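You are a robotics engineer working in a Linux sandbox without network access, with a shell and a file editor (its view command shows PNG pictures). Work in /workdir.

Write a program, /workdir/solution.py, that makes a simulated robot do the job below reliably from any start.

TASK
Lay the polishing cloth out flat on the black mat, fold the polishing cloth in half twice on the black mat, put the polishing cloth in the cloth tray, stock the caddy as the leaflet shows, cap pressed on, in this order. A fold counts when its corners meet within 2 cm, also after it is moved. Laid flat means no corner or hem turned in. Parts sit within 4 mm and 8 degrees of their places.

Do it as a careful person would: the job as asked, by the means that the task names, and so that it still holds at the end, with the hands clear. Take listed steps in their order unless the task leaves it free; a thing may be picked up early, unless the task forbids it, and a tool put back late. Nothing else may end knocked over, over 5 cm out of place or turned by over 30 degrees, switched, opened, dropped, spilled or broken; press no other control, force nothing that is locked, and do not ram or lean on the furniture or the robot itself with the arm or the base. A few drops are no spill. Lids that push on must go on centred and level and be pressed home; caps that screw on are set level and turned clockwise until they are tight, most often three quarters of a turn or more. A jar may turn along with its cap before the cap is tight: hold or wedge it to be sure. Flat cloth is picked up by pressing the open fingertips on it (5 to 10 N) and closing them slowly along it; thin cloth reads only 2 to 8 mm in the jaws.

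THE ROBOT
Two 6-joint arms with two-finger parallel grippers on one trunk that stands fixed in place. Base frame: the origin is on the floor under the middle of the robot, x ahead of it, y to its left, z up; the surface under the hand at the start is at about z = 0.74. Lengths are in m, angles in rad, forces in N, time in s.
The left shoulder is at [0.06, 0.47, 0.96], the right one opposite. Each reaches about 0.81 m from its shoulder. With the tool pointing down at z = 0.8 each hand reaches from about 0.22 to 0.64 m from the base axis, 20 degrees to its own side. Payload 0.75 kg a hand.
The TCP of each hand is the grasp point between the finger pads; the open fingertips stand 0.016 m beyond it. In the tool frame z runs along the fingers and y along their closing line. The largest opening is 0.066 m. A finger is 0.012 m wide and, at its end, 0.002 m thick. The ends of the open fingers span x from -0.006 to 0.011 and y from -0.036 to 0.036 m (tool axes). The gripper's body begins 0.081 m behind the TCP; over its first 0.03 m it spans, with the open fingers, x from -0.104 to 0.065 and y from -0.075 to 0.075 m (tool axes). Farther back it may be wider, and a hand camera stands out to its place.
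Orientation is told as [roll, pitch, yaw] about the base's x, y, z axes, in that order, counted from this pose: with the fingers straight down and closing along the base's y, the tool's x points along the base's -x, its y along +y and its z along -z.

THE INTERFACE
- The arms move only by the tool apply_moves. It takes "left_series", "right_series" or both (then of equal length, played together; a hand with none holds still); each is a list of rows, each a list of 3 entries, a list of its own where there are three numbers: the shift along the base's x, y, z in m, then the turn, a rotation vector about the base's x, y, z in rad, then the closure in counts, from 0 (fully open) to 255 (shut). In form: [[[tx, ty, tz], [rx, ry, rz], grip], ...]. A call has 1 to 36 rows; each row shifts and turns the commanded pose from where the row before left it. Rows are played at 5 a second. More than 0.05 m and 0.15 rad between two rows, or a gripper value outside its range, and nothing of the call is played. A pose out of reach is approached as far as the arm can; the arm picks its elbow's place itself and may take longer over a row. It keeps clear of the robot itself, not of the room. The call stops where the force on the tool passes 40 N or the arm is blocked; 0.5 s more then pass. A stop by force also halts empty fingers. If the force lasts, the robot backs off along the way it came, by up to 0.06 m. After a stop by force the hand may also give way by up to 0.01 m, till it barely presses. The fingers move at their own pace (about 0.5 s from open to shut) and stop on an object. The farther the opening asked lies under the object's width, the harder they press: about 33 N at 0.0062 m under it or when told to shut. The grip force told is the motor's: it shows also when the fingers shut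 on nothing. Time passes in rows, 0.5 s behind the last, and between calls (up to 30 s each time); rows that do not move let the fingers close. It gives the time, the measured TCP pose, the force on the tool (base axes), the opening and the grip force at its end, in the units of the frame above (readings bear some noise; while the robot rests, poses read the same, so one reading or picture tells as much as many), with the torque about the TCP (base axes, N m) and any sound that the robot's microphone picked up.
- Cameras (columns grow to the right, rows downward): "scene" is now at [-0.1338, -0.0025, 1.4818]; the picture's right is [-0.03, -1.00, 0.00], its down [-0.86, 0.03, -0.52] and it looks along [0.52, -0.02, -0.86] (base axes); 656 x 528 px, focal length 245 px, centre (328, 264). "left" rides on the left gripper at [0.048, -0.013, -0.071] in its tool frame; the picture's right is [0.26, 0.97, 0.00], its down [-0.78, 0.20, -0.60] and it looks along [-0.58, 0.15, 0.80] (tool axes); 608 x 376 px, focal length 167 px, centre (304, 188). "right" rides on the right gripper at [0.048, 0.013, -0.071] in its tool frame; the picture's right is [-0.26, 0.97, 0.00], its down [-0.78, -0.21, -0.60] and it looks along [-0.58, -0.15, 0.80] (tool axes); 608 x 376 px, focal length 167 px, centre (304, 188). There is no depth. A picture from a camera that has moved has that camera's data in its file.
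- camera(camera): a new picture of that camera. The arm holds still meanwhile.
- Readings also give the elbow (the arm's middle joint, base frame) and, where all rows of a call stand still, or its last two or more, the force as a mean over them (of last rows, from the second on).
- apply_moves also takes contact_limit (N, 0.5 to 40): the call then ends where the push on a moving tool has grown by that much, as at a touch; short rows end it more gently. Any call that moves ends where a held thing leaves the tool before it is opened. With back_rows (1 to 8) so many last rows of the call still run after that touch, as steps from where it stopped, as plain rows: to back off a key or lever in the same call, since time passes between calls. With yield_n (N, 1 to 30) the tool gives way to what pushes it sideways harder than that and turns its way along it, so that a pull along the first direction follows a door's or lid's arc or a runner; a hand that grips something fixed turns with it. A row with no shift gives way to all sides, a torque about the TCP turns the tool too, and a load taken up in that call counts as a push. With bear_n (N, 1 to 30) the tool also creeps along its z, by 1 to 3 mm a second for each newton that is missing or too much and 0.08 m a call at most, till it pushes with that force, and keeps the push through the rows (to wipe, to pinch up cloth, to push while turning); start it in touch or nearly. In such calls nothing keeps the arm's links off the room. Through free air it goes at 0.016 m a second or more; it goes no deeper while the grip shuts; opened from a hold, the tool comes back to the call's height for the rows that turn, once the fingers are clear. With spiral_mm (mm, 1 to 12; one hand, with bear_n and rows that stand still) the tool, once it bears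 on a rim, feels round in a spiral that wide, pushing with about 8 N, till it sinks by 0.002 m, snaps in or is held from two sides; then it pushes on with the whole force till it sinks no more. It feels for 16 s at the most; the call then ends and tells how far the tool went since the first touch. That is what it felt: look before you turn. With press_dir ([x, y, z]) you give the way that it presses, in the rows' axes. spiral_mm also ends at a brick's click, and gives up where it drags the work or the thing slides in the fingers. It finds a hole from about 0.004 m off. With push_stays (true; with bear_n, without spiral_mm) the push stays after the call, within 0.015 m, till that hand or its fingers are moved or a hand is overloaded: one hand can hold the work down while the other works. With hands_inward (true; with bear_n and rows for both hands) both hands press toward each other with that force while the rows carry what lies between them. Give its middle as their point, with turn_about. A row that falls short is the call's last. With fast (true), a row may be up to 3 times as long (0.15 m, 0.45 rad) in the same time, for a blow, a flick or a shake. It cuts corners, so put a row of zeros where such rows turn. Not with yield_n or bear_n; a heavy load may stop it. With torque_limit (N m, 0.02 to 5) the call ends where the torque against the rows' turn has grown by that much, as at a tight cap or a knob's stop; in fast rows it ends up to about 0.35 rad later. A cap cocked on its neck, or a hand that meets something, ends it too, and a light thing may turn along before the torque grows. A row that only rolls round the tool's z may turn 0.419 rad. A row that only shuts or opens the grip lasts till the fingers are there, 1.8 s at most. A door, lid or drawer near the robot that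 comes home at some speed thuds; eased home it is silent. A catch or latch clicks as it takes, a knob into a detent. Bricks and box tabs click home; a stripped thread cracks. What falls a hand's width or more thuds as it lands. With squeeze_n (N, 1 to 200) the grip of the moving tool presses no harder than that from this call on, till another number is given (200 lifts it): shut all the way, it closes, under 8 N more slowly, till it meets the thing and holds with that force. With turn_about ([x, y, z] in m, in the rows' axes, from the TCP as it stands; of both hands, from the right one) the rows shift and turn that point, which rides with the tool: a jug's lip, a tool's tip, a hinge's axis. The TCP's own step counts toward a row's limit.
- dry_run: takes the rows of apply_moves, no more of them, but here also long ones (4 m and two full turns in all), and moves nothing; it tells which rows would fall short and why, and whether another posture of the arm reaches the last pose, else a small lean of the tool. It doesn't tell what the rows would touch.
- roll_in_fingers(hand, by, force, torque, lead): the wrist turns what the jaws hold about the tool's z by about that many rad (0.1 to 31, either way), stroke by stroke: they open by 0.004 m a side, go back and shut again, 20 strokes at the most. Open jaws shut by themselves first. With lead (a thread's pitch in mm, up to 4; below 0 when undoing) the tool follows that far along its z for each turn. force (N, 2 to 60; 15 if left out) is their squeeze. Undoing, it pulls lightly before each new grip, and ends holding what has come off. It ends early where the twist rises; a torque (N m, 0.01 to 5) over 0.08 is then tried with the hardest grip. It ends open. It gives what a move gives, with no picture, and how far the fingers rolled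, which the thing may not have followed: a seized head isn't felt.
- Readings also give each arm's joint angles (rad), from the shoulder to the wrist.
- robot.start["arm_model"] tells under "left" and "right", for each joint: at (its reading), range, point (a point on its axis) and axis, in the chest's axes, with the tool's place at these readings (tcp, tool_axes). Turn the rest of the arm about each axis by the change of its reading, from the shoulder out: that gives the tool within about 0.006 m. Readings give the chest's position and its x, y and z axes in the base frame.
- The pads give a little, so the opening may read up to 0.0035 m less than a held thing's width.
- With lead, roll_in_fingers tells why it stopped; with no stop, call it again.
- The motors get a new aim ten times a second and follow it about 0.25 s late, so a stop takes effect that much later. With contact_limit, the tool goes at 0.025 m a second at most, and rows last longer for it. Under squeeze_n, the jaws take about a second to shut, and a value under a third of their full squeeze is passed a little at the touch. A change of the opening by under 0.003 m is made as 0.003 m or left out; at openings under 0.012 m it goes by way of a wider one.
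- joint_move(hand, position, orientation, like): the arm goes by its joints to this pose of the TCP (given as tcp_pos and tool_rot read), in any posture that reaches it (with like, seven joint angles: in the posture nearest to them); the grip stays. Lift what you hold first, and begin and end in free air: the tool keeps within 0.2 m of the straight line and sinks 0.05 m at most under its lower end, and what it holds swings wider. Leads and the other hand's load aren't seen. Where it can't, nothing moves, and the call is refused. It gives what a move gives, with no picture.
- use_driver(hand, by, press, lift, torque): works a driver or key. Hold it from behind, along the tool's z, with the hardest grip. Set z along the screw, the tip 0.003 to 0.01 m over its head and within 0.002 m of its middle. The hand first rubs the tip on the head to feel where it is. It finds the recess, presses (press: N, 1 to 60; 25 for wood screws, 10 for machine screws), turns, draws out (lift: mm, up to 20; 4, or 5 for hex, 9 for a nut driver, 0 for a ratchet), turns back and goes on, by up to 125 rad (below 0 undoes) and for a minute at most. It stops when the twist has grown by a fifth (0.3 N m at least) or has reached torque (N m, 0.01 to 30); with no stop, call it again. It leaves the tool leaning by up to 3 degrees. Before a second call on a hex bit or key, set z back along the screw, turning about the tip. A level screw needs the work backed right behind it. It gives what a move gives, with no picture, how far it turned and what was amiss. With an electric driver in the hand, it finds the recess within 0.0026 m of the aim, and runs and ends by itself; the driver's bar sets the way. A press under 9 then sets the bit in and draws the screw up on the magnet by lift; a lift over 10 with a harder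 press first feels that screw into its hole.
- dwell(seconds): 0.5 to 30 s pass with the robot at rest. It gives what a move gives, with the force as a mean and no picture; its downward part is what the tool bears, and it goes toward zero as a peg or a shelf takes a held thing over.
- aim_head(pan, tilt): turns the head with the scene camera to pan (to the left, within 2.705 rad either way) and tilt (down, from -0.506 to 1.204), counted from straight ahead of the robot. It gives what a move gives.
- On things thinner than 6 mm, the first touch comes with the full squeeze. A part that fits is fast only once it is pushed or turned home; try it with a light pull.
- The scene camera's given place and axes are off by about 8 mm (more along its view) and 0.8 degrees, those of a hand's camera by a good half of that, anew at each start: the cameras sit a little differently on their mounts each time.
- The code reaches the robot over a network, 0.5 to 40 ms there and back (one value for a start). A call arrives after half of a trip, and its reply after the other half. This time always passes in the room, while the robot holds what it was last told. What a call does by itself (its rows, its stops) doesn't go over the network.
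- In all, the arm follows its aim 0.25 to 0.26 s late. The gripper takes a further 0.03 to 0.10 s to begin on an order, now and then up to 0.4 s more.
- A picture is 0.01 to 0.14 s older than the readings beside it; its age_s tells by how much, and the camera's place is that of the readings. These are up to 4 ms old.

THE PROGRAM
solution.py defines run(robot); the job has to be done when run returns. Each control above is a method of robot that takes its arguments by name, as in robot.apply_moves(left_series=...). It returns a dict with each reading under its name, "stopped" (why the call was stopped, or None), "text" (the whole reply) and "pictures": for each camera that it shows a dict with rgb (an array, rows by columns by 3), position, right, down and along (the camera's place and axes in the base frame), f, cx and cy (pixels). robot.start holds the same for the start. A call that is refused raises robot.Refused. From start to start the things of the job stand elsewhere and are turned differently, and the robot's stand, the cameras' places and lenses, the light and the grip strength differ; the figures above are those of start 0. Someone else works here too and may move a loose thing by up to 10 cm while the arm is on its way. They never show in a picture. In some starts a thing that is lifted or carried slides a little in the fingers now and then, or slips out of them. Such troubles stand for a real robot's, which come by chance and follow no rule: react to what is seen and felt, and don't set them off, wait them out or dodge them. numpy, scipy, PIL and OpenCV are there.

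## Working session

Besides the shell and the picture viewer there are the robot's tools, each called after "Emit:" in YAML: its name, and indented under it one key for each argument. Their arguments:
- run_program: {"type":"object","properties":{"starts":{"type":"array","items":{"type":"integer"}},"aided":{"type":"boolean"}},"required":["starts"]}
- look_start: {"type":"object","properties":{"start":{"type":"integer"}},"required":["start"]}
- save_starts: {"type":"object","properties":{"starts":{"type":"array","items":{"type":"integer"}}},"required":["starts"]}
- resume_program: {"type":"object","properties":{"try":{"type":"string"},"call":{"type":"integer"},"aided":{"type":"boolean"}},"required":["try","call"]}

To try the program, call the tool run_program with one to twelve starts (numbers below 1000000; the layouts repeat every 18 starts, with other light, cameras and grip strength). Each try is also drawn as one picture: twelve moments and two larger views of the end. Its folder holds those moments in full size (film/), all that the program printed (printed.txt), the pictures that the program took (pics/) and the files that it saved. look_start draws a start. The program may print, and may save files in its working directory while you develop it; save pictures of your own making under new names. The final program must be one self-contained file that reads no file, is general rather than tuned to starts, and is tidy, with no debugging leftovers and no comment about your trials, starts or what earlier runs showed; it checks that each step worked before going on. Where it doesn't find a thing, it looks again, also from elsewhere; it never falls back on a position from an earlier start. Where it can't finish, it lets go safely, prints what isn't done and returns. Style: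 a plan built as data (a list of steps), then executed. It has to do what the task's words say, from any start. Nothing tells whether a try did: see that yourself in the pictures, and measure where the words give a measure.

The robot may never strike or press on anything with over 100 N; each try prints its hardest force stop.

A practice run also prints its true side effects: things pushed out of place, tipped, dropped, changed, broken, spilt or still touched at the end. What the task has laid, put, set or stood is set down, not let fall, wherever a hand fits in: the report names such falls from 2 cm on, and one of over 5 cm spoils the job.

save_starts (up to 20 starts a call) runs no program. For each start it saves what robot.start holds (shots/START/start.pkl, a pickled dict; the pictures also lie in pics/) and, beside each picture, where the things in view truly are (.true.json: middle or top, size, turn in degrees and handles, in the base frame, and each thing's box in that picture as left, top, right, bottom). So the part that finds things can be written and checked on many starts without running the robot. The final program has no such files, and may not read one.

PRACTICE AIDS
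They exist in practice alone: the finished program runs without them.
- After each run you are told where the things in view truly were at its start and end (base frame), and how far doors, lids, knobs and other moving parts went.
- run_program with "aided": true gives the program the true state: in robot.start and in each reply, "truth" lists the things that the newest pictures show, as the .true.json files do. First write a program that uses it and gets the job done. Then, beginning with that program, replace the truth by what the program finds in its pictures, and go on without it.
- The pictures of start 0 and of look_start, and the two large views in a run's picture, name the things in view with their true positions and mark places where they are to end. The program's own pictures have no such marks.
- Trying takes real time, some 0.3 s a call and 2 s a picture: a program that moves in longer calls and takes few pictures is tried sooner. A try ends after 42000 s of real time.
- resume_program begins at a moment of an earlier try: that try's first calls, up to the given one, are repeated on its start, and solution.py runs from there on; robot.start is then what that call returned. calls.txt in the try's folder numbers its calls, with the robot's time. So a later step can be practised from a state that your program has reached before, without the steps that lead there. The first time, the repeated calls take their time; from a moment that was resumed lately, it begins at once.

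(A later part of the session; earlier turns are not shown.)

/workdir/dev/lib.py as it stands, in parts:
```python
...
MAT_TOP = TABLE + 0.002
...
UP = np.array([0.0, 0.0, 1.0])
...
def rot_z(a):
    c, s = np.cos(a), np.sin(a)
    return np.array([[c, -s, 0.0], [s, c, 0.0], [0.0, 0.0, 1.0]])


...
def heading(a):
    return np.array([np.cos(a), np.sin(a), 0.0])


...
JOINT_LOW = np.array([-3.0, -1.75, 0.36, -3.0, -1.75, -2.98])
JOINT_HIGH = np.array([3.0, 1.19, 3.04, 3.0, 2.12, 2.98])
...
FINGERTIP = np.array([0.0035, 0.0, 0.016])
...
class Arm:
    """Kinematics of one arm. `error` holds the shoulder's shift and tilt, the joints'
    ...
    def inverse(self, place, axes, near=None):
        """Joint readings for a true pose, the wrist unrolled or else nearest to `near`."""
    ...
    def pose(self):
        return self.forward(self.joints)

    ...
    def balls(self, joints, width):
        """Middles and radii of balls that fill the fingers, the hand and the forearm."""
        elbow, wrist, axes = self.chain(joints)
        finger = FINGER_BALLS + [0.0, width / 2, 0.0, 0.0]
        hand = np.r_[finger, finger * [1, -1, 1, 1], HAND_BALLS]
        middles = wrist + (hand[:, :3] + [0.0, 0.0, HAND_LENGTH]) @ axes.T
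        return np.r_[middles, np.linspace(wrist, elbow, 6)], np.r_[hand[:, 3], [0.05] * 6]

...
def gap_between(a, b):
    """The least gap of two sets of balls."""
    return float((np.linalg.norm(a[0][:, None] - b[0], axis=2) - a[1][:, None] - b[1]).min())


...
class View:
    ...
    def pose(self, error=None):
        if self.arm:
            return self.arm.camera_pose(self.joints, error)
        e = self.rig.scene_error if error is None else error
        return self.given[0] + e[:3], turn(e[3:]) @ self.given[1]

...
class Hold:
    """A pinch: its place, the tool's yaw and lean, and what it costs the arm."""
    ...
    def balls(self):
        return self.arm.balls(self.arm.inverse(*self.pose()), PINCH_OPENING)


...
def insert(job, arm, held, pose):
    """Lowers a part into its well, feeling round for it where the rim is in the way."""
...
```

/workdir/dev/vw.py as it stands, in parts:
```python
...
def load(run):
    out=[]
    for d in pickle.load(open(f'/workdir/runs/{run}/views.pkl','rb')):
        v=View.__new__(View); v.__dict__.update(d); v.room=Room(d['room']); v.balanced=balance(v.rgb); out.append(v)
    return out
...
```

```bash
cd /workdir; cat dev/src/25_survey.py dev/src/30_see.py dev/src/40_cloth.py
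```

```text
# ---------------------------------------------------------------- the job's state

CLEAR_HEIGHT = TABLE + 0.15
# For the left hand, mirrored for the right: x, y, z, yaw from outward, lean, spin.
SURVEY_POSES = (
    (0.36, 0.16, 0.98, -0.1, -0.25, 0.0),
    (0.33, 0.15, 0.93, -0.2, 0.35, 1.0),
    (0.44, 0.13, 0.93, 0.5, 0.10, 2.1),
    (0.53, 0.17, 0.95, -0.7, 0.30, 0.6),
    (0.55, 0.30, 0.94, 0.1, 0.00, -0.9),
    (0.47, 0.20, 0.92, -0.1, 0.45, -2.1),
    (0.38, 0.33, 0.95, -0.8, 0.20, -0.3),
    (0.30, 0.22, 0.96, 0.6, 0.15, -0.7),
)


class Job:
    """The rig and what is known of the room and the things."""

    def __init__(self, robot):
        self.rig = Rig(robot)
        self.room = self.tray = self.caddy = self.leaflet = None
        self.parts, self.stocked = {}, []
        self.cap_pressed = False

    def rest_pose(self, arm):
        return np.array([0.2, arm.side * 0.44, 1.03]), tool_axes(-arm.side * 0.2)

    def off_wall(self, pose):
        """The pose, moved so far from the side wall that the hand can turn."""
        return np.maximum(pose[0], [-np.inf, self.room.right + 0.17, -np.inf]) if self.room else pose[0], pose[1]

    def lift(self, *arms):
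        """Takes the fingertips straight up, above all that stands on the table, and away from the wall."""
        high = {arm: arm.within_reach(at_height(arm.tip, CLEAR_HEIGHT), arm.pose[1])
                for arm in arms if arm.tip[2] < CLEAR_HEIGHT - 0.018}
        if high:
            self.rig.follow({arm: [pose, self.off_wall(pose)] for arm, pose in high.items()}, 0.035)

    def approach(self, arm, pose):
        """Brings an empty hand over the table, and straight down to a pose."""
        above = at_height(pose[0], max(pose[0][2], CLEAR_HEIGHT + 0.01)), pose[1]
        self.park(*(other for other in self.rig.arms.values() if other is not arm))
        self.lift(arm)
        self.rig.swing({arm: self.off_wall(above)})
        if self.rig.follow({arm: [above, pose]}):
            raise Failed("a hand struck something")

    def look_from(self, arm, pose):
        self.approach(arm, pose)
        self.rig.call("dwell", seconds=0.5)
        return self.rig.look(arm)

    def park(self, *arms):
        """Takes the hands out of the head's view of the table."""
        arms = arms or self.rig.arms.values()
        away = [arm for arm in arms if np.linalg.norm(arm.place - self.rest_pose(arm)[0]) > 0.04]
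        if away:
            self.lift(*away)
            self.rig.swing({arm: self.rest_pose(arm) for arm in away})

    def overview(self):
        self.park()
        return self.rig.look()


def survey(job):
    """Calibrates cameras and arms on the edges of the mat and the table."""
    rig = job.rig
    rig.call("aim_head", pan=0.0, tilt=0.95)
    scene = job.overview()
    room = rough_room(scene)
    room, _ = adjust(rig, room, [scene], [table_outline(scene)], (10, 6, 4))
    taken = {arm: [] for arm in rig.arms.values()}
    for x, y, z, yaw, lean, spin in SURVEY_POSES:
        goals = {}
        for arm in taken:
            place = np.array([x, arm.side * y, z])
            axes = tool_axes(arm.outward(place) + arm.side * yaw, lean) @ rot_z(arm.side * spin)
            goals[arm] = place, axes
        rig.swing(goals)
        rig.call("dwell", seconds=0.5)
        for arm, views in taken.items():
            views.append(rig.look(arm))
    views, outlines = [scene], [table_outline(scene)]
    for own in taken.values():
        hidden = finger_shadow(own)
        views += own
        outlines += [table_outline(view, hidden) for view in own]
    job.room, shares = adjust(rig, room, views, outlines, (30, 25, 20, 14, 10, 6, 4, 3, 2, 2, 1.5))
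    if min(shares.values()) < 0.25:
        raise Failed("the pictures of the mat and the table do not agree")


# ---------------------------------------------------------------- seeing the things

TRAY_SIDE = 0.22
TRAY_FLOOR = TABLE + 0.004
TRAY_RIM = TABLE + 0.024


class Plan:
    """A picture redrawn as seen from above, on one level."""

    def __init__(self, view, z, low, high, step=0.001):
        self.low, self.step, self.z = np.asarray(low, float)[:2], step, z
        xs, ys = (np.arange(low[k], high[k], step) for k in (0, 1))
        self.places = np.dstack(np.meshgrid(xs, ys, [z], indexing="ij"))
        pixels = view.pixels(self.places).astype(np.float32)
        self.seen = view.shows(pixels) & ((self.places - view.place) @ view.axes[:, 2] > 0.01)
        self.rgb = cv2.remap(view.rgb, pixels, None, cv2.INTER_CUBIC).astype(np.float32)
        self.rgb[~self.seen] = 0

    def outline(self, mask):
        contours, _ = cv2.findContours(mask.astype(np.uint8), cv2.RETR_EXTERNAL, cv2.CHAIN_APPROX_NONE)
        contour = max(contours, key=cv2.contourArea)[:, 0, ::-1]
        return np.c_[self.low + self.step * contour, np.full(len(contour), self.z)]

    def at(self, image, points):
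        cells = (np.asarray(points)[..., :2] - self.low) / self.step
        return ndimage.map_coordinates(image.astype(np.float32), np.moveaxis(cells, -1, 0), order=1)


def table_plan(view, room, z, step=0.001):
    return Plan(view, z, (room.near - 0.01, room.right), (room.far - 0.12, room.left + 0.08), step)


def blobs(mask, least):
    """The mask's connected parts of at least `least` pixels, largest first."""
    count, labels, stats, _ = cv2.connectedComponentsWithStats(mask.astype(np.uint8))
    order = sorted(range(1, count), key=lambda k: -stats[k, 4])
    return [labels == k for k in order if stats[k, 4] >= least]


def is_yellow(c):
    r, g, b = c[..., 0], c[..., 1], c[..., 2]
    return (g > 0.64 * r) & (g < 1.08 * r) & (b < 0.47 * g) & (r > 40)


def is_white(c):
    return (c[..., 2] > 0.55 * c[..., 0]) & (c[..., 1] < 1.08 * c[..., 0]) & (c[..., 1] > 0.78 * c[..., 0]) & (c[..., 1] > 95)


def box_around(points):
    """The least rectangle round level points: middle, yaw of its first side, and sides."""
    (x, y), sides, angle = cv2.minAreaRect((points[:, :2] * 1000).astype(np.float32))
    return np.array([x / 1000, y / 1000, points[0, 2]]), np.radians(angle), np.array(sides) / 1000


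@dataclass
class Tip:
    """A corner of the cloth's outline, the ways of its two edges, and how unlike a hem's corner it is."""
    place: np.ndarray
    ways: list
    doubt: float
    blunt: float


class Cloth:
    """The cloth's outline from above. Its corners run near left, near right, far right, far left."""

    def __init__(self, view, room, z=MAT_TOP + 0.001):
        self.plan = plan = table_plan(view, room, z)
        parts = blobs(is_yellow(plan.rgb), 4000)
        if not parts:
            raise Failed("the cloth is not in view")
        tint = np.minimum(plan.rgb[..., 0], plan.rgb[..., 1]) - plan.rgb[..., 2]
        rim = cv2.dilate(parts[0].astype(np.uint8), np.ones((5, 5))) > 0
        core = cv2.erode(parts[0].astype(np.uint8), np.ones((7, 7))) > 0
        self.mask = ndimage.binary_fill_holes(blobs(core | rim & (tint > 0.48 * np.median(tint[parts[0]])), 1)[0])
        self.outline = plan.outline(self.mask)
        self.area = self.mask.sum() * plan.step ** 2
        self.middle = plan.places[self.mask].mean(0)
        self.centre, yaw, sides = box_around(self.outline)
        quarter = int(np.round(yaw / (np.pi / 2)))
        self.yaw, self.sides = yaw - quarter * np.pi / 2, np.roll(sides, quarter)
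        self.ahead, self.leftward = heading(self.yaw), heading(self.yaw + np.pi / 2)
        self.depth = ndimage.distance_transform_edt(self.mask) * plan.step
        if self.area < min(OPEN_AREA, 0.85 * sides.prod()):
            self.yaw = room.mat_yaw
        diagonals = quarters(self.yaw) + np.roll(quarters(self.yaw), 1, 0)
        self.corners = np.array([self.outline[np.argmax(self.outline @ d)] + 0.001 * d for d in diagonals])

    @property
    def is_flat(self):
        """All four corners are out, and no hem is turned in."""
        edges = np.roll(self.corners, -1, 0) - self.corners
        lengths = np.linalg.norm(edges, axis=1)
        inside = np.abs(np.cross(self.outline[:, None] - self.corners, edges)[..., 2] / lengths).min(1)
        square = [tip.place for tip in self.tips() if tip.doubt < 1.6]
        return (lengths.min() > 0.285 and self.area > 0.086 and inside.max() < 0.016
                and all(any(apart(corner, place) < 0.01 for place in square) for corner in self.corners))

    def tips(self):
        """Points of the outline that look like a corner of the hem."""
        smooth = ndimage.gaussian_filter1d(self.outline, 1.5, axis=0, mode="wrap")
        run = np.r_[0.0, np.cumsum(np.linalg.norm(np.diff(smooth, axis=0), axis=1))]
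        ring = np.stack([np.interp(np.arange(0.0, run[-1], 0.001), run, c) for c in smooth.T], 1)
        back, on = np.roll(ring, 24, 0) - ring, np.roll(ring, -24, 0) - ring
        sense = np.sign(np.cross(ring, np.roll(ring, -1, 0))[:, 2].sum())
        angles = np.arctan2(sense * np.cross(on, back)[:, 2], (on * back).sum(1)) % (2 * np.pi)
        tips = []
        for k in np.nonzero((angles == ndimage.minimum_filter1d(angles, 41, mode="wrap")) & (angles < 2.25))[0]:
            legs = [ring[(k + side * np.arange(7, 38)) % len(ring)] for side in (-1, 1)]
            ways = [unit(leg[-8:].mean(0) - leg[:8].mean(0)) for leg in legs]
            bent = sum(np.std(np.cross(leg, way)[:, 2]) for leg, way in zip(legs, ways))
            doubt = abs(np.arccos(np.clip(ways[0] @ ways[1], -1, 1)) - np.pi / 2) / 0.35 + bent / 0.002
            steps = np.linalg.lstsq(np.c_[ways[0], -ways[1]], legs[1].mean(0) - legs[0].mean(0), rcond=None)[0]
            blunt = np.linalg.norm(ring - legs[0].mean(0) - steps[0] * ways[0], axis=1).min()
            tips.append(Tip(ring[k] - 0.002 * unit(ways[0] + ways[1]), ways, doubt, blunt))
        return tips

    def free_mat(self, room, beyond=0.0):
        """For each place of the plan, how far it is from the mat's edge and from other things."""
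        plan = self.plan
        inside = room.mat_margin(plan.places) > 0
        bare = inside & ~ndimage.binary_dilation(self.mask, iterations=5)
        bright = plan.rgb.max(-1)
        things = ndimage.binary_opening(bare & (bright > 1.9 * np.percentile(bright[bare], 30)), iterations=3)
        things |= ndimage.binary_opening(~inside & ~self.mask & is_white(plan.rgb), iterations=3)
        return ndimage.distance_transform_edt((room.mat_margin(plan.places) > -beyond) & ~things) * plan.step

    def rim(self, start, way):
        """Where a line from a point in the cloth leaves it."""
        line = start + np.arange(0.0, 0.45, 0.001)[:, None] * way
        return line[np.nonzero(self.plan.at(self.mask, line) > 0.5)[0].max(initial=0)]




def find_tray(view, room):
    """The tray's middle on its floor, and its yaw."""
    plan = Plan(view, TRAY_RIM, (room.near - 0.01, room.right + 0.01), (0.7, room.mat[1]), 0.002)
    white = ndimage.binary_fill_holes(ndimage.binary_closing(is_white(plan.rgb), iterations=2))
    for part in blobs(cv2.morphologyEx(white.astype(np.uint8), cv2.MORPH_OPEN, np.ones((21, 21))), 8000):
        middle, yaw, sides = box_around(plan.outline(part))
        if np.abs(sides - TRAY_SIDE).max() < 0.03:
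            return at_height(middle, TRAY_FLOOR), (yaw + np.pi / 4) % (np.pi / 2) - np.pi / 4
    raise Failed("the tray is not in view")
# ---------------------------------------------------------------- handling the cloth

CLOTH_SIDE = 0.30
CLOTH_IN_JAWS = 0.0009
PINCH_OPENING = 0.048
PINCH_FORCE = 8.0
DRAG_REACH = 0.69
STROKE_REACH = 0.71
FRONT = 0.29
OPEN_AREA = 0.07


@dataclass
class Hold:
    """A pinch: its place, the tool's yaw and lean, and what it costs the arm."""
    arm: Arm
    point: np.ndarray
    yaw: float
    lean: float
    cost: float = 0.0

    def pose(self, height=0.0):
        axes = tool_axes(self.yaw, self.lean)
        return self.point + height * UP - axes @ FINGERTIP, axes

    def balls(self):
        return self.arm.balls(self.arm.inverse(*self.pose()), PINCH_OPENING)


def surface_under(room, point):
    return at_height(point, MAT_TOP if room.mat_margin(point) > -0.02 else TABLE)


def holds_at(arm, point, across, twist=0.0):
    """The ways to pinch at a point with the jaws closing about along `across`, best first."""
    holds = []
    for side, off, lean in itertools.product((-1, 1), np.unique([-twist, -twist / 2, 0.0, twist / 2, twist]),
                                             np.arange(-0.7, 0.75, 0.1)):
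        hold = Hold(arm, point, bearing(across) + side * np.pi / 2 + off, lean)
        hold.cost = (max(arm.strain(hold.pose(h)) for h in (0.0, 0.03)) + 2 * abs(lean) + 2 * abs(off)
                     + 0.1 * abs(wrap(hold.yaw - arm.outward(point))))
        if np.isfinite(hold.cost):
            holds.append(hold)
    return sorted(holds, key=lambda hold: hold.cost)


def hold_pair(lefts, rights):
    """The best two pinches that keep the hands apart, with their cost."""
    shapes = {id(hold): hold.balls() for hold in lefts[:40] + rights[:40]}
    for pair in sorted(itertools.product(lefts[:40], rights[:40]), key=lambda p: p[0].cost + p[1].cost):
        if gap_between(*(shapes[id(hold)] for hold in pair)) > 0.02:
            return list(pair), pair[0].cost + pair[1].cost
    return None, np.inf


def pinch(rig, holds, opening=PINCH_OPENING):
    """Presses the open fingertips on the cloth and gathers it between them."""
    for attempt in range(3):
        empty = [hold for hold in holds if attempt == 0 or hold.arm.width < CLOTH_IN_JAWS]
        for hold in empty:
            hold.arm.grip = closure(opening + 0.006 * attempt)
        if attempt == 0:
            rig.swing({h.arm: h.arm.within_reach(h.point + 0.09 * UP, h.pose()[1]) for h in holds})
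        else:
            rig.follow({h.arm: [h.pose(0.025)] for h in empty}, 0.008)
        low = {hold.arm: hold.pose(0.007) for hold in empty}
        rig.follow({arm: [pose] for arm, pose in low.items()}, 0.018)
        rig.settle(low, 0.001, 3)
        rig.press(low, PINCH_FORCE + 2 * attempt)
        rig.nudge({arm: 0 * UP for arm in low}, 255, rows=7)
        rig.ease(low)
        if all(hold.arm.width > CLOTH_IN_JAWS for hold in holds):
            return
    rig.open_to([hold.arm for hold in holds], opening)
    raise Failed("the fingers did not pick the cloth up")


def carry(rig, routes, pace=0.018):
    """Takes the fingertips through their places and axes; the cloth must stay in the jaws."""
    for station in zip(*routes.values()):
        goals = {arm: [arm.within_reach(*pose)] for arm, pose in zip(routes, station)}
        for _ in range(3):
            stopped = rig.follow(goals, pace)
            if any(arm.width < CLOTH_IN_JAWS / 2 for arm in routes):
                raise Failed("the cloth slipped out of the fingers")
            if not stopped:
                break
            if "left the tool" not in stopped:
                raise Failed("a hand struck something")


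def spread(rig, outward):
    """Lets go with the fingertips on the mat, so that they smooth the pinch out."""
    rig.press(outward, 5.0)
    rig.nudge({arm: way * PINCH_OPENING / 2 for arm, way in outward.items()}, closure(PINCH_OPENING), rows=5)
    rig.ease(outward)


def tauten(rig, most):
    """Parts the hands till the cloth between them is taut; gives their span."""
    span = apart(rig.left.tip, rig.right.tip)
    while span < most:
        line = unit(at_height(rig.left.tip - rig.right.tip, 0.0))
        carry(rig, {arm: [(arm.tip + arm.side * 0.004 * line, arm.pose[1])] for arm in rig.arms.values()})
        before, span = span, apart(rig.left.tip, rig.right.tip)
        if span < before + 0.003 or (rig.right.force - rig.left.force) @ line > 2 * 6.0:
            break

    return span


def best_place(cloth, room, yaw):
    """Where on the mat the open cloth has most room."""
    free = cloth.free_mat(room)
    side = np.linspace(-1, 1, 31)
    border = np.r_[[(a, b, 0) for a in side for b in (-1, 1)], [(a, b, 0) for a in (-1, 1) for b in side]]
    border = border @ rot_z(yaw).T * CLOTH_SIDE / 2
    steps = np.arange(-0.06, 0.061, 0.005)
    places = room.mat + np.array([(x, y, 0.0) for x in steps for y in steps])
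    clear = cloth.plan.at(free, places[:, None] + border).min(1)
    liked = room.mat + [-0.03, 0.0, 0.0]
    return places[np.argmax(np.minimum(clear, 0.03) - 0.1 * np.linalg.norm(places - liked, axis=1))]


def drag(job, cloth, goal):
    """Draws the cloth by its leading hem, raised so that it clears the mat's edge."""
    rig, room = job.rig, job.room
    way = max(quarters(room.mat_yaw), key=lambda n: n @ (goal - cloth.middle))
    normal = max(quarters(cloth.yaw), key=lambda n: n @ way)
    point = surface_under(room, cloth.rim(cloth.middle, way) - 0.02 * normal)
    length = (goal - point) @ way + (0.0 if cloth.area > OPEN_AREA else CLOTH_SIDE / 2)
    options = []
    for arm in rig.arms.values():
        steps = [s for s in np.linspace(0, max(length, 0.05), 41) if apart(point + s * way, arm.shoulder) < DRAG_REACH]
        for hold in holds_at(arm, point, np.cross(UP, normal), 0.3)[:1] if steps else ():
            options.append((max(steps) - 0.02 * hold.cost, max(steps), hold))
    if not options:
        raise Failed("the cloth is out of reach")
    _, length, hold = max(options, key=lambda option: option[0])
    pinch(rig, [hold], 0.045)
    axes = tool_axes(hold.yaw)
    carry(rig, {hold.arm: [(at_height(point + share * length * way, MAT_TOP + height), axes)
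                           for share, height in ((0.15, 0.03), (0.7, 0.03), (1.0, 0.01))]}, 0.02)
    spread(rig, {hold.arm: 0 * UP})


def stroke_routes(lines, turned=0.0):
    """Each hand's poses along its line, turning with the cloth; None where they are out of reach
    or the hands would meet."""
    if any(apart(point, arm.shoulder) > STROKE_REACH for arm, line in lines.items() for point in line):
        return None
    for ends in itertools.product((0.0, 1.3, -1.3), repeat=2):
        stations = {arm: list(zip(line, np.linspace(end - turned, end, len(line))))
                    for end, (arm, line) in zip(ends, lines.items())}
        if any(abs(yaw) > 0.5 and point[0] < FRONT for own in stations.values() for point, yaw in own):
            continue
        try:
            routes = {arm: [arm.within_reach(point, tool_axes(yaw)) for point, yaw in own]
                      for arm, own in stations.items()}
        except Failed:
            continue
        shapes = [[arm.balls(arm.inverse(*pose), 0.0) for pose in route] for arm, route in routes.items()]
        if min(gap_between(a, b) for a, b in zip(*shapes)) > 0.02:
            return routes
    return None


def corner_strokes(job, cloth, goal):
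    """Strokes that take the two corners that lag most toward their places round `goal`."""
    rig, room = job.rig, job.room
    normals = quarters(room.mat_yaw)
    wanted = goal + (normals + np.roll(normals, 1, 0)) * CLOTH_SIDE / 2
    lags = [(wanted - cloth.corners)[[k, (k + 1) % 4]].mean(0) @ normals[k] for k in range(4)]
    partly_off = room.mat_margin(cloth.corners[[0, 3]]).min() < -0.02 and lags[1] > 0.03
    usable = cloth.plan.places[(cloth.depth > 0.011) & (cloth.free_mat(room, 0.02) > 0.028)]
    for k in [1] if partly_off else np.argsort(lags)[::-1][:2]:
        ends = [k, (k + 1) % 4]
        if not len(usable):
            break
        starts = np.array([at_height(usable[np.linalg.norm(usable - c, axis=1).argmin()], MAT_TOP)
                           for c in cloth.corners[ends]])
        offsets = (starts - cloth.corners[ends]) * [1, 1, 0]
        if np.linalg.norm(offsets, axis=1).max() > 0.08:
            continue
        goals = wanted[ends] + offsets @ rot_z(room.mat_yaw - cloth.yaw).T
        if partly_off:
            goals += min(0.0, (starts[0] - goals[0]) @ normals[2]) * normals[2]
        for share, arms in itertools.product(np.arange(1.0, 0.19, -0.05), itertools.permutations(rig.arms.values())):
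            routes = stroke_routes({arm: np.linspace(a, a + share * (b - a), 4) for arm, a, b in zip(arms, starts, goals)})
            if routes:

                return routes
    return None


def stroke(rig, routes, opening=0.004):
    """Presses the fingertips on the cloth and slides it with them."""
    for arm in routes:
        arm.grip = closure(opening)
    rig.swing({arm: arm.within_reach(place + axes @ FINGERTIP + 0.08 * UP, axes)
               for arm, ((place, axes), *_) in routes.items()})
    low = {arm: (route[0][0] + 0.008 * UP, route[0][1]) for arm, route in routes.items()}
    rig.follow({arm: [pose] for arm, pose in low.items()}, 0.018)
    rig.settle(low, 0.0015, 2)
    rig.press(routes, 5.0)
    heights = {arm: (arm.place - route[0][0])[2] * UP for arm, route in routes.items()}
    stopped = rig.follow({arm: [(place + heights[arm], axes) for place, axes in route[1:]]
                          for arm, route in routes.items()}, 0.012, bear_n=3, press_dir=[0, 0, -1])

    for arm in routes:
        arm.push = np.zeros(6)
    rig.nudge(dict.fromkeys(routes, 0.025 * UP))
    if stopped:
        raise Failed("a hand struck something")


def lay_flat(job):
    for attempt in range(10):
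        cloth = Cloth(job.overview(), job.room)
        goal = best_place(cloth, job.room, job.room.mat_yaw)
        on_mat = cloth.plan.at(cloth.free_mat(job.room), cloth.outline).min() > 0.006
        report(job, cloth, on_mat)
        if cloth.is_flat and on_mat and apart(cloth.centre, goal) < 0.02:
            return cloth
        try:
            if routes := corner_strokes(job, cloth, goal):
                stroke(job.rig, routes)
            else:
                drag(job, cloth, goal)
        except Failed as trouble:
            print("Laying the cloth out again:", trouble)
            let_cloth_go(job)
    raise Failed("the cloth does not lie flat")


def let_cloth_go(job):
    """Lowers whatever cloth is in the jaws to the mat, and opens them."""
    rig = job.rig
    holding = [arm for arm in rig.arms.values() if arm.grip == 255 and arm.width > CLOTH_IN_JAWS / 2]
    if holding:
        rig.follow({arm: [arm.within_reach(at_height(arm.tip + [0.05, 0, 0], MAT_TOP + 0.025), arm.pose[1])]
                    for arm in holding}, 0.02)
    rig.open_to(rig.arms.values(), PINCH_OPENING)
```

```bash
cd /workdir; cat dev/src/45_fold.py; cat dev/dbg.py dev/xh.py dev/xc.py dev/xu.py dev/x42.py; cat dev/q3.py; cat dev/build.py
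```

```text
# ---------------------------------------------------------------- folding

RIDGE_OPENING = 0.043
RIDGE_WIDTH = 0.016
HANG_HEIGHT = 0.168
LAY_FROM = 0.56
# Way gone and height of the fingertips while hanging cloth is drawn down on the mat.
LAY = ((0.005, 0.150, 1.0), (0.06, 0.132, 0.9), (0.12, 0.112, 0.7), (0.17, 0.085, 0.4), (0.22, 0.048, 0.15), (0.26, 0.015, 0.0))
P = dict(tilt=0.55, inset1=0.022, lean1=0.35, insetL=0.034, insetR=0.034, lean2=-0.42, op=0.043, ease=0.016, force=8.0, lay=LAY, inner2=0.034, tilt2=0.0, tidy=True, shut=0.0, drift=0.0, **{'from': 0.56})


def middle_holds(rig, cloth, insets, lean):
    """Two pinches on the line that halves the cloth between its near and its far edge."""
    holds = []
    for arm, inset in zip(rig.arms.values(), insets):
        out = arm.side * cloth.leftward
        point = cloth.rim(cloth.centre, out) - inset * out
        point = (cloth.rim(point, cloth.ahead) + cloth.rim(point, -cloth.ahead)) / 2
        holds.append(Hold(arm, point, cloth.yaw - np.sign(lean) * arm.side * np.pi / 2, lean))
    return holds


def raise_ridge(rig, holds):
    """Both hands gather all layers into one ridge, and grip it at its foot."""
    arms = [hold.arm for hold in holds]
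    for arm in arms:
        arm.grip = closure(P['op'])
    rig.swing({h.arm: (h.pose(0.05)[0] + [0.0, 0.02 * h.arm.side, 0.0], h.pose()[1]) for h in holds})
    low = {hold.arm: hold.pose(0.007) for hold in holds}
    rig.follow({arm: [pose] for arm, pose in low.items()}, 0.018)
    rig.settle(low, 0.0007, 4)
    rig.press(arms, P['force'])
    for width, rows in ((P['ease'], 6), (P['shut'], 7)) if P['ease'] else ((P['shut'], 10),):
        rig.nudge(dict.fromkeys(arms, 0 * UP), closure(width), rows)
        rig.open_to(arms, width)
        rig.ease(arms)


def halves(rig, hold):
    """How far the cloth reaches from a hand's shut fingers, toward the robot and away from it."""
    view, tip = rig.look(hold.arm), hold.arm.tip
    camera_side = hold.arm.pose[1][:, 0] * [1, 1, 0]
    ahead = np.cross(unit(camera_side), UP)
    ahead *= np.sign(ahead[0])
    steps = np.arange(0.04, 0.2, 0.001)
    lengths = []
    for way in (-1, 1):
        line = at_height(tip + 0.008 * unit(camera_side), hold.point[2]) + way * steps[:, None] * ahead
        pixels = view.pixels(line)
        lengths.append(steps[is_yellow(colours_at(view.rgb, pixels)) & view.shows(pixels)].max(initial=0.0))
    return np.array(lengths)


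def hang_and_lay(rig, holds):
    """Lifts the ridge till both halves hang, and draws them down on each other toward the robot."""
    middle = (rig.left.tip + rig.right.tip) / 2
    spokes = [(hold.arm.tip - middle) * [1, 1, 0] for hold in holds]

    def go(stations, pace):
        carry(rig, {hold.arm: [(np.array([x, middle[1] + P['drift'] * (0.43 - x) / 0.26, MAT_TOP + height]) + spoke, rot_y(-tilt * P['tilt']) @ hold.pose()[1])
                               for x, height, tilt in stations] for hold, spoke in zip(holds, spokes)}, pace)

    go([(middle[0], HANG_HEIGHT, 0.0)], 0.02)
    span = tauten(rig, apart(*spokes) + 0.006)
    spokes = [span / 2 * unit(spoke) for spoke in spokes]
    go([(P['from'], HANG_HEIGHT, 1.0)], 0.02)
    rig.call("dwell", seconds=1.0)
    probe(rig, 'hang')
    go([(P['from'] - gone, height, tilt) for gone, height, tilt in P['lay']], 0.015)
    rig.open_to(rig.arms.values(), 0.03)


def fold(job, insets, lean, level, layers):
    rig = job.rig
    for attempt in range(4):
        cloth = Cloth(job.overview(), job.room, MAT_TOP + level)
        holds = middle_holds(rig, cloth, np.add(insets, 0.003 * attempt), lean)
        probe(rig, 'before', holds)
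        raise_ridge(rig, holds)
        lengths = np.array([halves(rig, hold) for hold in holds])
        STAGE[0] == 'f2' and note('halves', *mm(lengths.ravel()), 'w', *[round(h.arm.width * 1e3, 1) for h in holds])
        probe(rig, 'pinch')
        if layers == 1 or (rig.left.width > 0.0026 and lengths.min() > 0.1285 and np.abs(lengths[:, 0] - lengths[:, 1]).max() < 0.013):
            break
        if attempt < 3:
            spread(rig, dict.fromkeys(rig.arms.values(), 0 * UP))
    hang_and_lay(rig, holds)


def fold_once(job):
    keep = dict(P); P.update(op=0.043, ease=0.016, force=8.0, shut=0.0, lay=LAY, tilt=0.55, **{'from': 0.56})
    fold(job, (P['inset1'],) * 2, P['lean1'], 0.001, 1)
    P.update(keep)


def fold_again(job):
    fold(job, (P['insetL'], P['insetR']), P['lean2'], 0.004, 2)


def turn_strip(job):
    """Slides the halved cloth round by a quarter turn, so that both hands reach its middle."""
    cloth = Cloth(job.overview(), job.room, MAT_TOP + 0.004)
    start, goal = at_height(cloth.centre, MAT_TOP), job.room.mat + [-0.02, 0.03, 0.0]
    spokes = np.array([0.0, 0.12, 0.0]), np.array([0.02, -0.11, 0.0])
    routes = stroke_routes({
        arm: [start + s * (goal - start) + rot_z(cloth.yaw + s * (np.pi / 2 + 0.03 - cloth.yaw)) @ spoke * (1 + 0.02 * s)
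              for s in np.linspace(0, 1, 10)] for arm, spoke in zip(job.rig.arms.values(), spokes)}, np.pi / 2 - cloth.yaw)
    if not routes:
        raise Failed("the halved cloth is out of reach")
    stroke(job.rig, routes)


def face_tray(job):
    """Twists the folded cloth round under the open fingertips, its last fold toward the tray."""
    arm, view = job.rig.right, job.overview()
    cloth = Cloth(view, job.room, MAT_TOP + 0.008)
    tray, yaw = find_tray(view, job.room)
    start, way = at_height(cloth.centre, MAT_TOP + 0.005), heading(yaw + np.pi / 2)
    goal = at_height(tray + (job.room.mat[1] + 0.07 - tray[1]) / way[1] * way, start[2])
    turned = yaw + np.pi / 2 - cloth.yaw
    stroke(job.rig, {arm: [arm.within_reach(start + s * (goal - start), tool_axes(yaw + 0.7 + (s - 1) * turned))
                           for s in np.linspace(0, 1, 8)]}, OPENING)


def grip_fold(job, cloth, inner=0.034):
    """One fingertip presses on the layers behind the last fold, the other scoops the fold up."""
    rig, arm = job.rig, job.rig.right
    outer, thick = 0.012, 0.0046
    out = -cloth.leftward
    nose = cloth.rim(cloth.centre, out)
    axes = turn(np.cross(UP, out) * np.arcsin(thick * 0.6 / (inner + outer))) @ tool_axes(cloth.yaw)
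    point = at_height(nose + (outer - inner) / 2 * out, MAT_TOP + thick * 0.7)
    arm.grip = closure(inner + outer)
    rig.swing({arm: (point + 0.06 * UP - axes @ FINGERTIP, axes)})
    low = {arm: (point + 0.007 * UP - axes @ FINGERTIP, axes)}
    rig.follow({arm: [low[arm]]}, 0.018)
    rig.settle(low, 0.001, 3)
    rig.press(low, PINCH_FORCE)
    rig.nudge({arm: 0 * UP}, 255, rows=7)
    rig.open_to([arm], 0.0)
    rig.ease(low)


def tidy(job):
    rig, arm = job.rig, job.rig.right
    cloth = Cloth(job.overview(), job.room, MAT_TOP + 0.008)
    grip_fold(job, cloth); probe(rig, 'picked')
    start, way = at_height(arm.tip, MAT_TOP), -cloth.leftward
    carry(rig, {arm: [(start + gone * way + height * UP, tool_axes(cloth.yaw)) for gone, height in ((0.02, 0.03), (0.05, 0.03), (0.09, 0.014))]}, 0.015)
    rig.open_to([arm], 0.024)


def put_in_tray(job):
    """Grips the last fold and draws the cloth over the tray's rim, so that its layers never hang apart."""
    rig, arm = job.rig, job.rig.right
    view = job.overview()
    cloth = Cloth(view, job.room, MAT_TOP + 0.008)
    tray, yaw = find_tray(view, job.room)
    grip_fold(job, cloth, P['inner2']); probe(rig, 'picked')
    axes, way = tool_axes(yaw), heading(yaw - np.pi / 2)
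    carry(rig, {arm: [(at_height(arm.tip + 0.04 * way, TABLE + 0.045), axes)]
                + [(tray + gone * way + height * UP, axes) for gone, height in ((-0.04, 0.041), (0.03, 0.02), (0.072, 0.016))]}, 0.015)
    rig.open_to([arm], 0.024)


import pickle, time, os
np.set_printoptions(precision=4, suppress=True, linewidth=170)
TRUTH = {}
NCALL = [0]
def note_truth(r):
    for t in r.get('truth') or []:
        TRUTH[t['name'] + ('*' if 'top' in t else '')] = t
class Spy:
    def __init__(self, robot):
        self.robot, self.start, self.Refused = robot, robot.start, robot.Refused
        note_truth(robot.start)
    def __getattr__(self, name):
        def f(**kw):
            r = getattr(self.robot, name)(**kw)
            NCALL[0] += 1
            note_truth(r)
            for l in r.get('text', '').splitlines():
                if 'sound' in l or 'heard' in l or 'click' in l: print('   [call %d %s]' % (NCALL[0], l[:80]))
            if r.get('stopped') and 'left the tool' not in r['stopped']: print('   [call %d stopped: %s]' % (NCALL[0], str(r['stopped'])[:150]))
            return r
        return f
def mine(job, p):
    m = TRUTH['black mat*']['top']
    return job.room.mat + (np.asarray(p) - m) @ rot_z(job.room.mat_yaw).T
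def cloth_truth(job, tag=''):
    t = TRUTH['polishing cloth']
    c = mine(job, t['own_corners'])
    print(tag, 'call', NCALL[0], 'open', t['lies_open'], 'top', t['top_z'], 'corners', np.round(c, 3).tolist(), 'clock %.0f' % (time.time() - T0))
    return c
def save_state(job):
    r = job.rig
    d = {k: v for k, v in vars(job).items() if k not in ('rig', 'room')}
    pickle.dump((job.room.numbers, r.scene_error, {h: (a.error, a.mount, a.lead, a.grip) for h, a in r.arms.items()}, TRUTH, NCALL[0]), open('state%d.pkl' % NCALL[0], 'wb'))
def load_state(robot, path):
    room, se, arms, tr, NCALL[0] = pickle.load(open(path, 'rb'))
    TRUTH.update(tr)
    rb = Spy(robot)
    st = dict(pickle.load(open('/workdir/shots/0/start.pkl', 'rb')))
    real = rb.start
    rb.start = st
    job = Job(rb)
    job.room, job.rig.scene_error = Room(room), se
    for h, a in job.rig.arms.items():
        a.error, a.mount, a.lead, a.grip = arms[h]
        if 'left_width' in real: a.read(real)
    job.rig.call('dwell', seconds=0.5)
    return job
T0 = time.time()
def run(robot):
    import traceback
    try: main(robot)
    except Exception as e:
        print('ERR', repr(e), [f'{f.name}:{f.lineno}' for f in traceback.extract_tb(e.__traceback__)][1:])
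def mm(v): return (np.asarray(v) * 1e3).round().astype(int).tolist()
def note(*a): print(' ', *a)
PEEK = [False]
def peek(rig):
    if PEEK[0]:
        rig.look(); print('   corners', [mm(np.array(c) - [0, 0, .742]) for c in TRUTH['polishing cloth']['own_corners']])
def variant():
    for i in range(100):
        try:
            os.close(os.open('/workdir/v/lock%d' % i, os.O_CREAT | os.O_EXCL)); return i
        except FileExistsError: pass
def tip_pose(tip, axes): return tip - axes @ FINGERTIP, axes
def report(job, cl, on_mat): pass
QUIET = []; W = [0]; JOB = [None]; ORDER = [None]; C0 = [None]; STAGE = ['']
def truth(job=None): return mine(JOB[0], TRUTH['polishing cloth']['own_corners'])[ORDER[0] or [0, 1, 2, 3]]
def set_order():
    """nl, nr, fr, fl of the flat cloth"""
    ORDER[0] = None; c = truth(); m = c.mean(0)
    ORDER[0] = [int(np.argmax((c - m) @ d)) for d in ([-1, 1, 0], [-1, -1, 0], [1, -1, 0], [1, 1, 0])]; TRUTH['order'] = ORDER[0]
def gaps(tag):
    c = truth()
    if STAGE[0] in ('f1', 'turn'):
        print(tag, 'L', mm(c[3] - c[0])[:2], 'R', mm(c[2] - c[1])[:2], 'len', mm([apart(c[0], c[1]), apart(c[2], c[3])]))
    else:
        c = c[[3, 0, 1, 2]]; d = c - c.mean(0)
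        if STAGE[0] in ('face', 'tidy', 'tray'): d = d @ rot_z(np.pi / 2)
        W[0] = mm(max(np.linalg.norm(a - b) for a in c for b in c))
        print(tag, 'x', *mm(d[:, 0]), 'y', *mm(d[:, 1]), *(['z'] + mm(c[:, 2] - MAT_TOP) if 'hang' in tag else []), 'WORST' if 'free' in tag else 'worst', W[0])
def probe(rig, tag, holds=None):
    if STAGE[0] == 'f1': return
    if tag == 'before':
        C0[0] = c = truth(); return
    rig.look()
    if tag == 'pinch': d = truth() - C0[0]; print(' gather low', *mm(d[[0, 1], 0]), 'top', *mm(d[[3, 2], 0]))
    else: gaps(' ' + tag)
def stage(job, name, step):
    STAGE[0] = name; step(job); view = job.overview()
    if name in ():
        cl = Cloth(view, job.room, MAT_TOP + .003); c = truth(); m = (c[2] + c[3]) / 2; w = unit(at_height(m - cl.centre, 0)); w = unit(np.cross(UP, c[2] - c[3])) * np.sign(np.cross(UP, c[2] - c[3]) @ w)
        print(' bulge', mm([(cl.rim(at_height(p - .04 * w, MAT_TOP), w) - m) @ w for p in np.linspace(c[3], c[2], 7)[1:-1]]), 'sides', mm(cl.sides), 'yaw %.2f' % cl.yaw)
    if name == 'flat': set_order()
    elif name in QUIET: pass
    else: gaps('%s c%d free' % (name, NCALL[0]))
    save_state(job)
def resume(robot, path):
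    job = JOB[0] = load_state(robot, '/workdir/runs/' + path); ORDER[0] = TRUTH.get('order'); return job
X, Y = np.eye(3)[:2]
RES = []
def record(**k): RES.append(k); pickle.dump(RES, open('res.pkl', 'wb'))
def strip_goal(job): return np.array([job.room.mat[0] - .02, max(job.room.mat[1] + .03, -.035), MAT_TOP])
def turn2(job, grow):
    cloth = Cloth(job.overview(), job.room, MAT_TOP + 0.004)
    start, goal = at_height(cloth.centre, MAT_TOP), strip_goal(job)
    spokes = np.array([0.02, 0.12, 0.0]), np.array([0.03, -0.11, 0.0])
    total = np.pi / 2 - cloth.yaw
    routes = stroke_routes({arm: [start + s * (goal - start) + rot_z(cloth.yaw + s * (total + .03)) @ spoke * (1 + grow * s) for s in np.linspace(0, 1, 10)]
                            for arm, spoke in zip(job.rig.arms.values(), spokes)}, total)
    if not routes: raise Failed("the halved cloth is out of reach")
    stroke(job.rig, routes)
def stretch(job, cloth, inset=.04, pull=.013):
    rig = job.rig; c = cloth.corners; along = unit(at_height(c[3] - c[0], 0))
    far, near = at_height(c[3] - .03 * along - inset * cloth.leftward, MAT_TOP), at_height(c[0] + .03 * along - inset * cloth.leftward, MAT_TOP)
    goal = strip_goal(job) + (.075 - inset) * Y; half = max(.12, apart(far, near) / 2) + pull
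    routes = stroke_routes({rig.left: np.linspace(far, goal + half * X, 3), rig.right: np.linspace(near, goal - half * X, 3)})
    if not routes: raise Failed('stretch out of reach')
    stroke(rig, routes)
def down(rig, holds, op, force=8.0):
    arms = [hold.arm for hold in holds]
    for arm in arms: arm.grip = closure(op)
    rig.swing({h.arm: (h.pose(0.05)[0] + [0.0, 0.02 * h.arm.side, 0.0], h.pose()[1]) for h in holds})
    low = {hold.arm: hold.pose(0.007) for hold in holds}
    rig.follow({arm: [pose] for arm, pose in low.items()}, 0.018)
    rig.settle(low, 0.0007, 4)
    rig.press(arms, force)
    return arms
def lens(rig):
    rig.look(); c = truth(); t = rig.left.tip; u = np.cross(unit(at_height(t - rig.right.tip, 0)), UP)
    return mm([(t - c[0]) @ u, (c[1] - t) @ u, (t - c[3]) @ u, (c[2] - t) @ u])
def close(rig, arms, width, rows): rig.nudge(dict.fromkeys(arms, 0 * UP), closure(width), rows); rig.open_to(arms, width)
METHODS = 'o37 base o40 soft20 o40lo e12 conc'.split()
def test(job, m):
    rig = job.rig; cloth = Cloth(job.overview(), job.room, MAT_TOP + .004)
    holds = middle_holds(rig, cloth, (.034, .034), -.42)
    for h in holds: h.point = h.point + .0035 * cloth.ahead
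    op = {'o37': .037, 'o40': .040, 'o40lo': .040, 'conc': .041}.get(m, .043)
    arms = down(rig, holds, op, 4.5 if m == 'o40lo' else 8); L = [lens(rig)]
    if m in ('base', 'e12'): close(rig, arms, .016 if m == 'base' else .0125, 6); L.append(lens(rig)); rig.ease(arms); L.append(lens(rig)); close(rig, arms, 0, 7)
    elif m == 'soft20': close(rig, arms, .02, 5); L.append(lens(rig)); rig.bear({a: a.force * 0 - .4 * np.linalg.norm(a.push) / np.linalg.norm(a.give(UP, FINGERTIP)) * UP for a in arms}); close(rig, arms, 0, 5)
    elif m == 'conc':
        close(rig, arms, .021, 5); L.append(lens(rig))
        for a in arms: a.grip = 255
        rig.ease(arms); rig.open_to(arms, 0)
    else: close(rig, arms, 0, 9)
    rig.ease(arms); L.append(lens(rig)); w = [a.width for a in arms]; h = np.array([halves(rig, hold) for hold in holds])
    record(m=m, L=L, w=w, h=h, call=NCALL[0])
    rig.press(arms, 8); close(rig, arms, op + .004, 8); rig.ease(arms)
    stretch(job, Cloth(job.overview(), job.room, MAT_TOP + .004))
def main(robot):
    V = variant(); QUIET.extend(['turn'])
    job = JOB[0] = Job(Spy(robot)); survey(job); rig = job.rig
    stage(job, 'flat', lay_flat); stage(job, 'f1', fold_once); stage(job, 'turn', lambda j: turn2(j, .05)); STAGE[0] = 'f2'
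    for m in np.roll(METHODS[::1 if V % 2 else -1], V // 2 + V % 2 * 3): test(job, str(m))
import sys,pickle; sys.path.insert(0,'/workdir/dev')
from lib import *
np.set_printoptions(precision=2,suppress=True,linewidth=170)
st=pickle.load(open('/workdir/shots/0/start.pkl','rb')); L,R=Arm('left',st),Arm('right',st)
def side_axes(inward, slope, roll, side):
    z=np.cos(slope)*inward-np.sin(slope)*UP; x=np.cross(UP,inward)*side
    return np.stack([x,np.cross(z,x),z],1)@rot_z(-side*roll)
for xc,yc in ((.46,-.02),(.46,-.035),(.45,-.02)):
  print(xc,yc)
  for s in np.linspace(0,1,7):
    ph=np.pi*s; out=[]; B=[]
    for arm,y,sl in ((L,yc+.058,.75),(R,yc-.05,.8 if s else 1.57)):
        ax=side_axes(heading(-arm.side*(np.pi/2-.25*s)),sl,ph,arm.side); p=np.array([xc-.108*np.cos(ph),y,MAT_TOP+.01+.09*np.sin(ph)])
        q=arm.inverse(p-ax@FINGERTIP,ax); out.append(q if q is None else q[2:])
        if q is not None: b=arm.balls(q,0); B.append(b); out.append('xmin %.3f zmin %.3f xz %.2f'%((b[0][:18,0]-b[1][:18]).min(),(b[0][10:,2]-b[1][10:]).min(),ax[2,0]))
    print(' %.2f'%s,*out, '%.3f'%gap_between(*B) if len(B)>1 else '')
import sys,glob
src=''.join(open(f).read() for f in sorted(glob.glob('/workdir/dev/src/*.py')))
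open('/workdir/dev/lib.py','w').write(src)
if len(sys.argv)>1:
    extra=''.join('\n\n'+open('/workdir/dev/'+a).read() for a in sys.argv[1:] if a!='final')
    open('/workdir/solution.py','w').write(src.rstrip('\n')+'\n'+extra)
```

```bash
cd /workdir; cat > dev/q4.py <<'E'
import sys,pickle; sys.path.insert(0,'/workdir/dev')
import lib
from lib import *
np.set_printoptions(precision=2,suppress=True,linewidth=170)
st=pickle.load(open('/workdir/shots/0/start.pkl','rb')); L,R=Arm('left',st),Arm('right',st)
print(st['arm_model']['left']['range'])
lib.JOINT_LOW[[3,5]]=-9; lib.JOINT_HIGH[[3,5]]=9
def side_axes(inward, slope, roll, side):
    z=np.cos(slope)*inward-np.sin(slope)*UP; x=np.cross(UP,inward)*side
    return np.stack([x,np.cross(z,x),z],1)@rot_z(-side*roll)
for xc,yc,sl,sk in ((.45,-.03,.75,0),(.45,-.03,.95,0),(.45,-.03,.75,.3),(.45,-.03,.95,.3),(.45,-.03,.6,.3),(.45,-.08,.75,0)):
  print(xc,yc,sl,sk); near=np.array([0,0,0,1.5,0,0.])
  out=[]
  for s in np.linspace(0,1,5):
    ph=np.pi*s; arm=L
    ax=side_axes(heading(-np.pi/2+sk),sl,ph,arm.side); p=np.array([xc,yc,0])+rot_z(sk*0)@np.array([-.108*np.cos(ph),.058,MAT_TOP+.014+.09*np.sin(ph)])
    q=arm.inverse(p-ax@FINGERTIP,ax,near)
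    if q is not None: near=q
    out.append(None if q is None else q[2:])
  print(*out)
E
python3 dev/q4.py
```

```text
[[-3.05433, 3.05433], [-1.81514, 1.22173], [0.0, 0.0], [0.03491, 3.10669], [-3.05433, 3.05433], [-1.8326, 2.19911], [-3.05433, 3.05433]]
0.45 -0.03 0.75 0
[ 1.89  1.43 -0.54  0.75] [ 1.79  1.81 -0.59 -0.43] [ 1.48  2.09 -0.75 -1.48] [ 1.07  2.21 -0.89 -2.38] [ 0.79  2.22 -0.93  3.11]
0.45 -0.03 0.95 0
[ 1.79  2.02 -0.44  0.13] [ 1.68  2.32 -0.59 -0.96] [ 1.35  2.47 -0.81 -1.86] [ 0.91  2.53 -0.99 -2.68] None
0.45 -0.03 0.75 0.3
[ 1.99  0.79 -0.38  1.08] [ 1.91  1.42 -0.32 -0.32] [ 1.65  1.97 -0.44 -1.6 ] [ 1.31  2.13 -0.56 -2.5 ] [ 1.12  2.09 -0.58  3.07]
0.45 -0.03 0.95 0.3
[ 1.88  1.85 -0.2  -0.  ] [ 1.77  2.43 -0.36 -1.35] [ 1.48  2.57 -0.57 -2.2 ] [ 1.13  2.6  -0.72 -2.96] [ 0.93  2.57 -0.72  2.59]
0.45 -0.03 0.6 0.3
[ 2.05  0.58 -0.61  1.31] [ 1.99  0.92 -0.48  0.19] [ 1.74  1.44 -0.48 -1.07] [ 1.41  1.7  -0.56 -2.07] [ 1.2   1.69 -0.59 -2.81]
0.45 -0.08 0.75 0
[ 1.72  1.53 -0.49  0.56] [ 1.62  1.9  -0.55 -0.61] [ 1.3   2.17 -0.74 -1.65] [ 0.82  2.29 -0.92 -2.56] None
```

```bash
cd /workdir; cat > dev/q5.py <<'E'
import sys,pickle; sys.path.insert(0,'/workdir/dev')
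from lib import *
np.set_printoptions(precision=2,suppress=True,linewidth=170)
st=pickle.load(open('/workdir/shots/0/start.pkl','rb')); L,R=Arm('left',st),Arm('right',st)
def side_axes(inward, slope, roll, side):
    z=np.cos(slope)*inward-np.sin(slope)*UP; x=np.cross(UP,inward)*side
    return np.stack([x,np.cross(z,x),z],1)@rot_z(-side*roll)
F=np.array([0,0,0,1.5,0,0.])
for sl in (.65,.75):
  ax=side_axes(heading(-np.pi/2),sl,0,1); p=np.array([.335,.04-.018,MAT_TOP+.015]); q=L.inverse(p-ax@FINGERTIP,ax,F); bl=L.balls(q,.036)
  for yaw,lean in ((1,.4),(1,.55),(1,.7),(1,.85),(-1,-.3),(-1,-.42),(-1,-.5)):
    h=Hold(R,np.array([.335,.04-.045,MAT_TOP]),yaw*np.pi/2,lean); r=R.inverse(*h.pose())
    if r is None: print(sl,yaw,lean,None); continue
    b=R.balls(r,.048); print(sl,yaw,lean,r[2:],'gap %.3f body gap %.3f zmin %.3f'%(gap_between(bl,b),gap_between((bl[0][10:],bl[1][10:]),b),(b[0][10:,2]-b[1][10:]).min()))
E
python3 dev/q5.py; ls runs | grep ^092; ls runs/092_start265; tail -5 runs/092_start265/printed.txt; cat dev/hs.py dev/sv.py
```

```text
0.65 1 0.4 [ 1.55  0.44  0.56 -0.96] gap 0.009 body gap 0.009 zmin 0.788
0.65 1 0.55 [ 1.66  0.84  0.44 -1.37] gap 0.031 body gap 0.032 zmin 0.775
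0.65 1 0.7 [ 1.75  1.37  0.44 -1.92] gap 0.033 body gap 0.054 zmin 0.761
0.65 1 0.85 [ 1.82 -1.35 -0.54  0.78] gap 0.035 body gap 0.077 zmin 0.746
0.65 -1 -0.3 [1.49 0.28 0.66 2.34] gap 0.006 body gap 0.022 zmin 0.816
0.65 -1 -0.42 [1.59 0.5  0.53 2.11] gap 0.018 body gap 0.034 zmin 0.799
0.65 -1 -0.5 [1.65 0.71 0.46 1.89] gap 0.025 body gap 0.043 zmin 0.787
0.75 1 0.4 [ 1.55  0.44  0.56 -0.96] gap -0.003 body gap -0.003 zmin 0.788
0.75 1 0.55 [ 1.66  0.84  0.44 -1.37] gap 0.019 body gap 0.019 zmin 0.775
0.75 1 0.7 [ 1.75  1.37  0.44 -1.92] gap 0.032 body gap 0.042 zmin 0.761
0.75 1 0.85 [ 1.82 -1.35 -0.54  0.78] gap 0.033 body gap 0.064 zmin 0.746
0.75 -1 -0.3 [1.49 0.28 0.66 2.34] gap 0.000 body gap 0.014 zmin 0.816
0.75 -1 -0.42 [1.59 0.5  0.53 2.11] gap 0.011 body gap 0.025 zmin 0.799
0.75 -1 -0.5 [1.65 0.71 0.46 1.89] gap 0.018 body gap 0.033 zmin 0.787
092_start260
092_start261
092_start262
092_start263
092_start264
092_start265
092_start266
092_start267
092_start268
092_start271
092_start273
092_start276
calls.txt
film
film.png
pics
printed.txt
res.pkl
solution.py
state115.pkl
state128.pkl
state80.pkl
f1 c115 free L [-4, -5] R [-2, -3] len [303, 301]
# hs.py RUN side [cols] [i j]: hand pictures of one side, cropped
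import sys,glob,cv2,numpy as np,os
cols=int(sys.argv[3]) if len(sys.argv)>3 else 4
fs=[f for r in sys.argv[1].split(',') for s in sys.argv[2].split(',') for f in sorted(glob.glob(f'/workdir/runs/{r}/pics/*{s}.png'),key=lambda f:int(os.path.basename(f).split('_')[0]))[slice(*map(int,sys.argv[4:6])) if len(sys.argv)>5 else slice(None)]]
ims=[]
for f in fs:
    im=np.ascontiguousarray(cv2.imread(f)[::-1,::-1][90:330,110:498]); im=cv2.resize(im,(465,288))
    cv2.putText(im,os.path.basename(f)[:5],(4,16),0,0.5,(0,0,255),2);ims.append(im)
while len(ims)%cols: ims.append(ims[0]*0)
cv2.imwrite('/workdir/v/a.png',np.vstack([np.hstack(ims[i:i+cols]) for i in range(0,len(ims),cols)]));print(len(fs))
# sv.py cols x0 x1 y0 y1 RUN:call ... : top views from scene pictures at or after the call
import sys,glob,json,os,cv2,numpy as np
cols=int(sys.argv[1]); x0,x1,y0,y1=map(float,sys.argv[2:6]); ims=[]
for a in sys.argv[6:]:
    r,c=a.split(':'); r=glob.glob(f'/workdir/runs/{r}')[0]
    f=min((f for f in glob.glob(r+'/pics/*_scene.png') if int(os.path.basename(f).split('_')[0])>=int(c)),key=lambda f:int(os.path.basename(f).split('_')[0]))
    j=json.load(open(f[:-4]+'.json')); im=cv2.imread(f)
    step=(y1-y0)/(1500//cols)
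    X,Y=np.meshgrid(np.arange(x1,x0,-step),np.arange(y1,y0,-step),indexing='ij'); P=np.dstack([X,Y,X*0+.745])-j['position']
    c3=P@np.array([j['right'],j['down'],j['along']]).T; f_=j.get('f',j.get('focal'))
    px=(c3[...,:2]/c3[...,2:]*f_+[j['cx']-.5,j['cy']-.5]).astype(np.float32)
    o=cv2.remap(im,px,None,cv2.INTER_CUBIC); cv2.putText(o,os.path.basename(r)[-3:]+':'+os.path.basename(f)[:3],(4,16),0,.5,(0,0,255),2); ims.append(o)
while len(ims)%cols: ims.append(ims[0]*0)
cv2.imwrite('/workdir/v/a.png',np.vstack([np.hstack(ims[i:i+cols]) for i in range(0,len(ims),cols)]))
```

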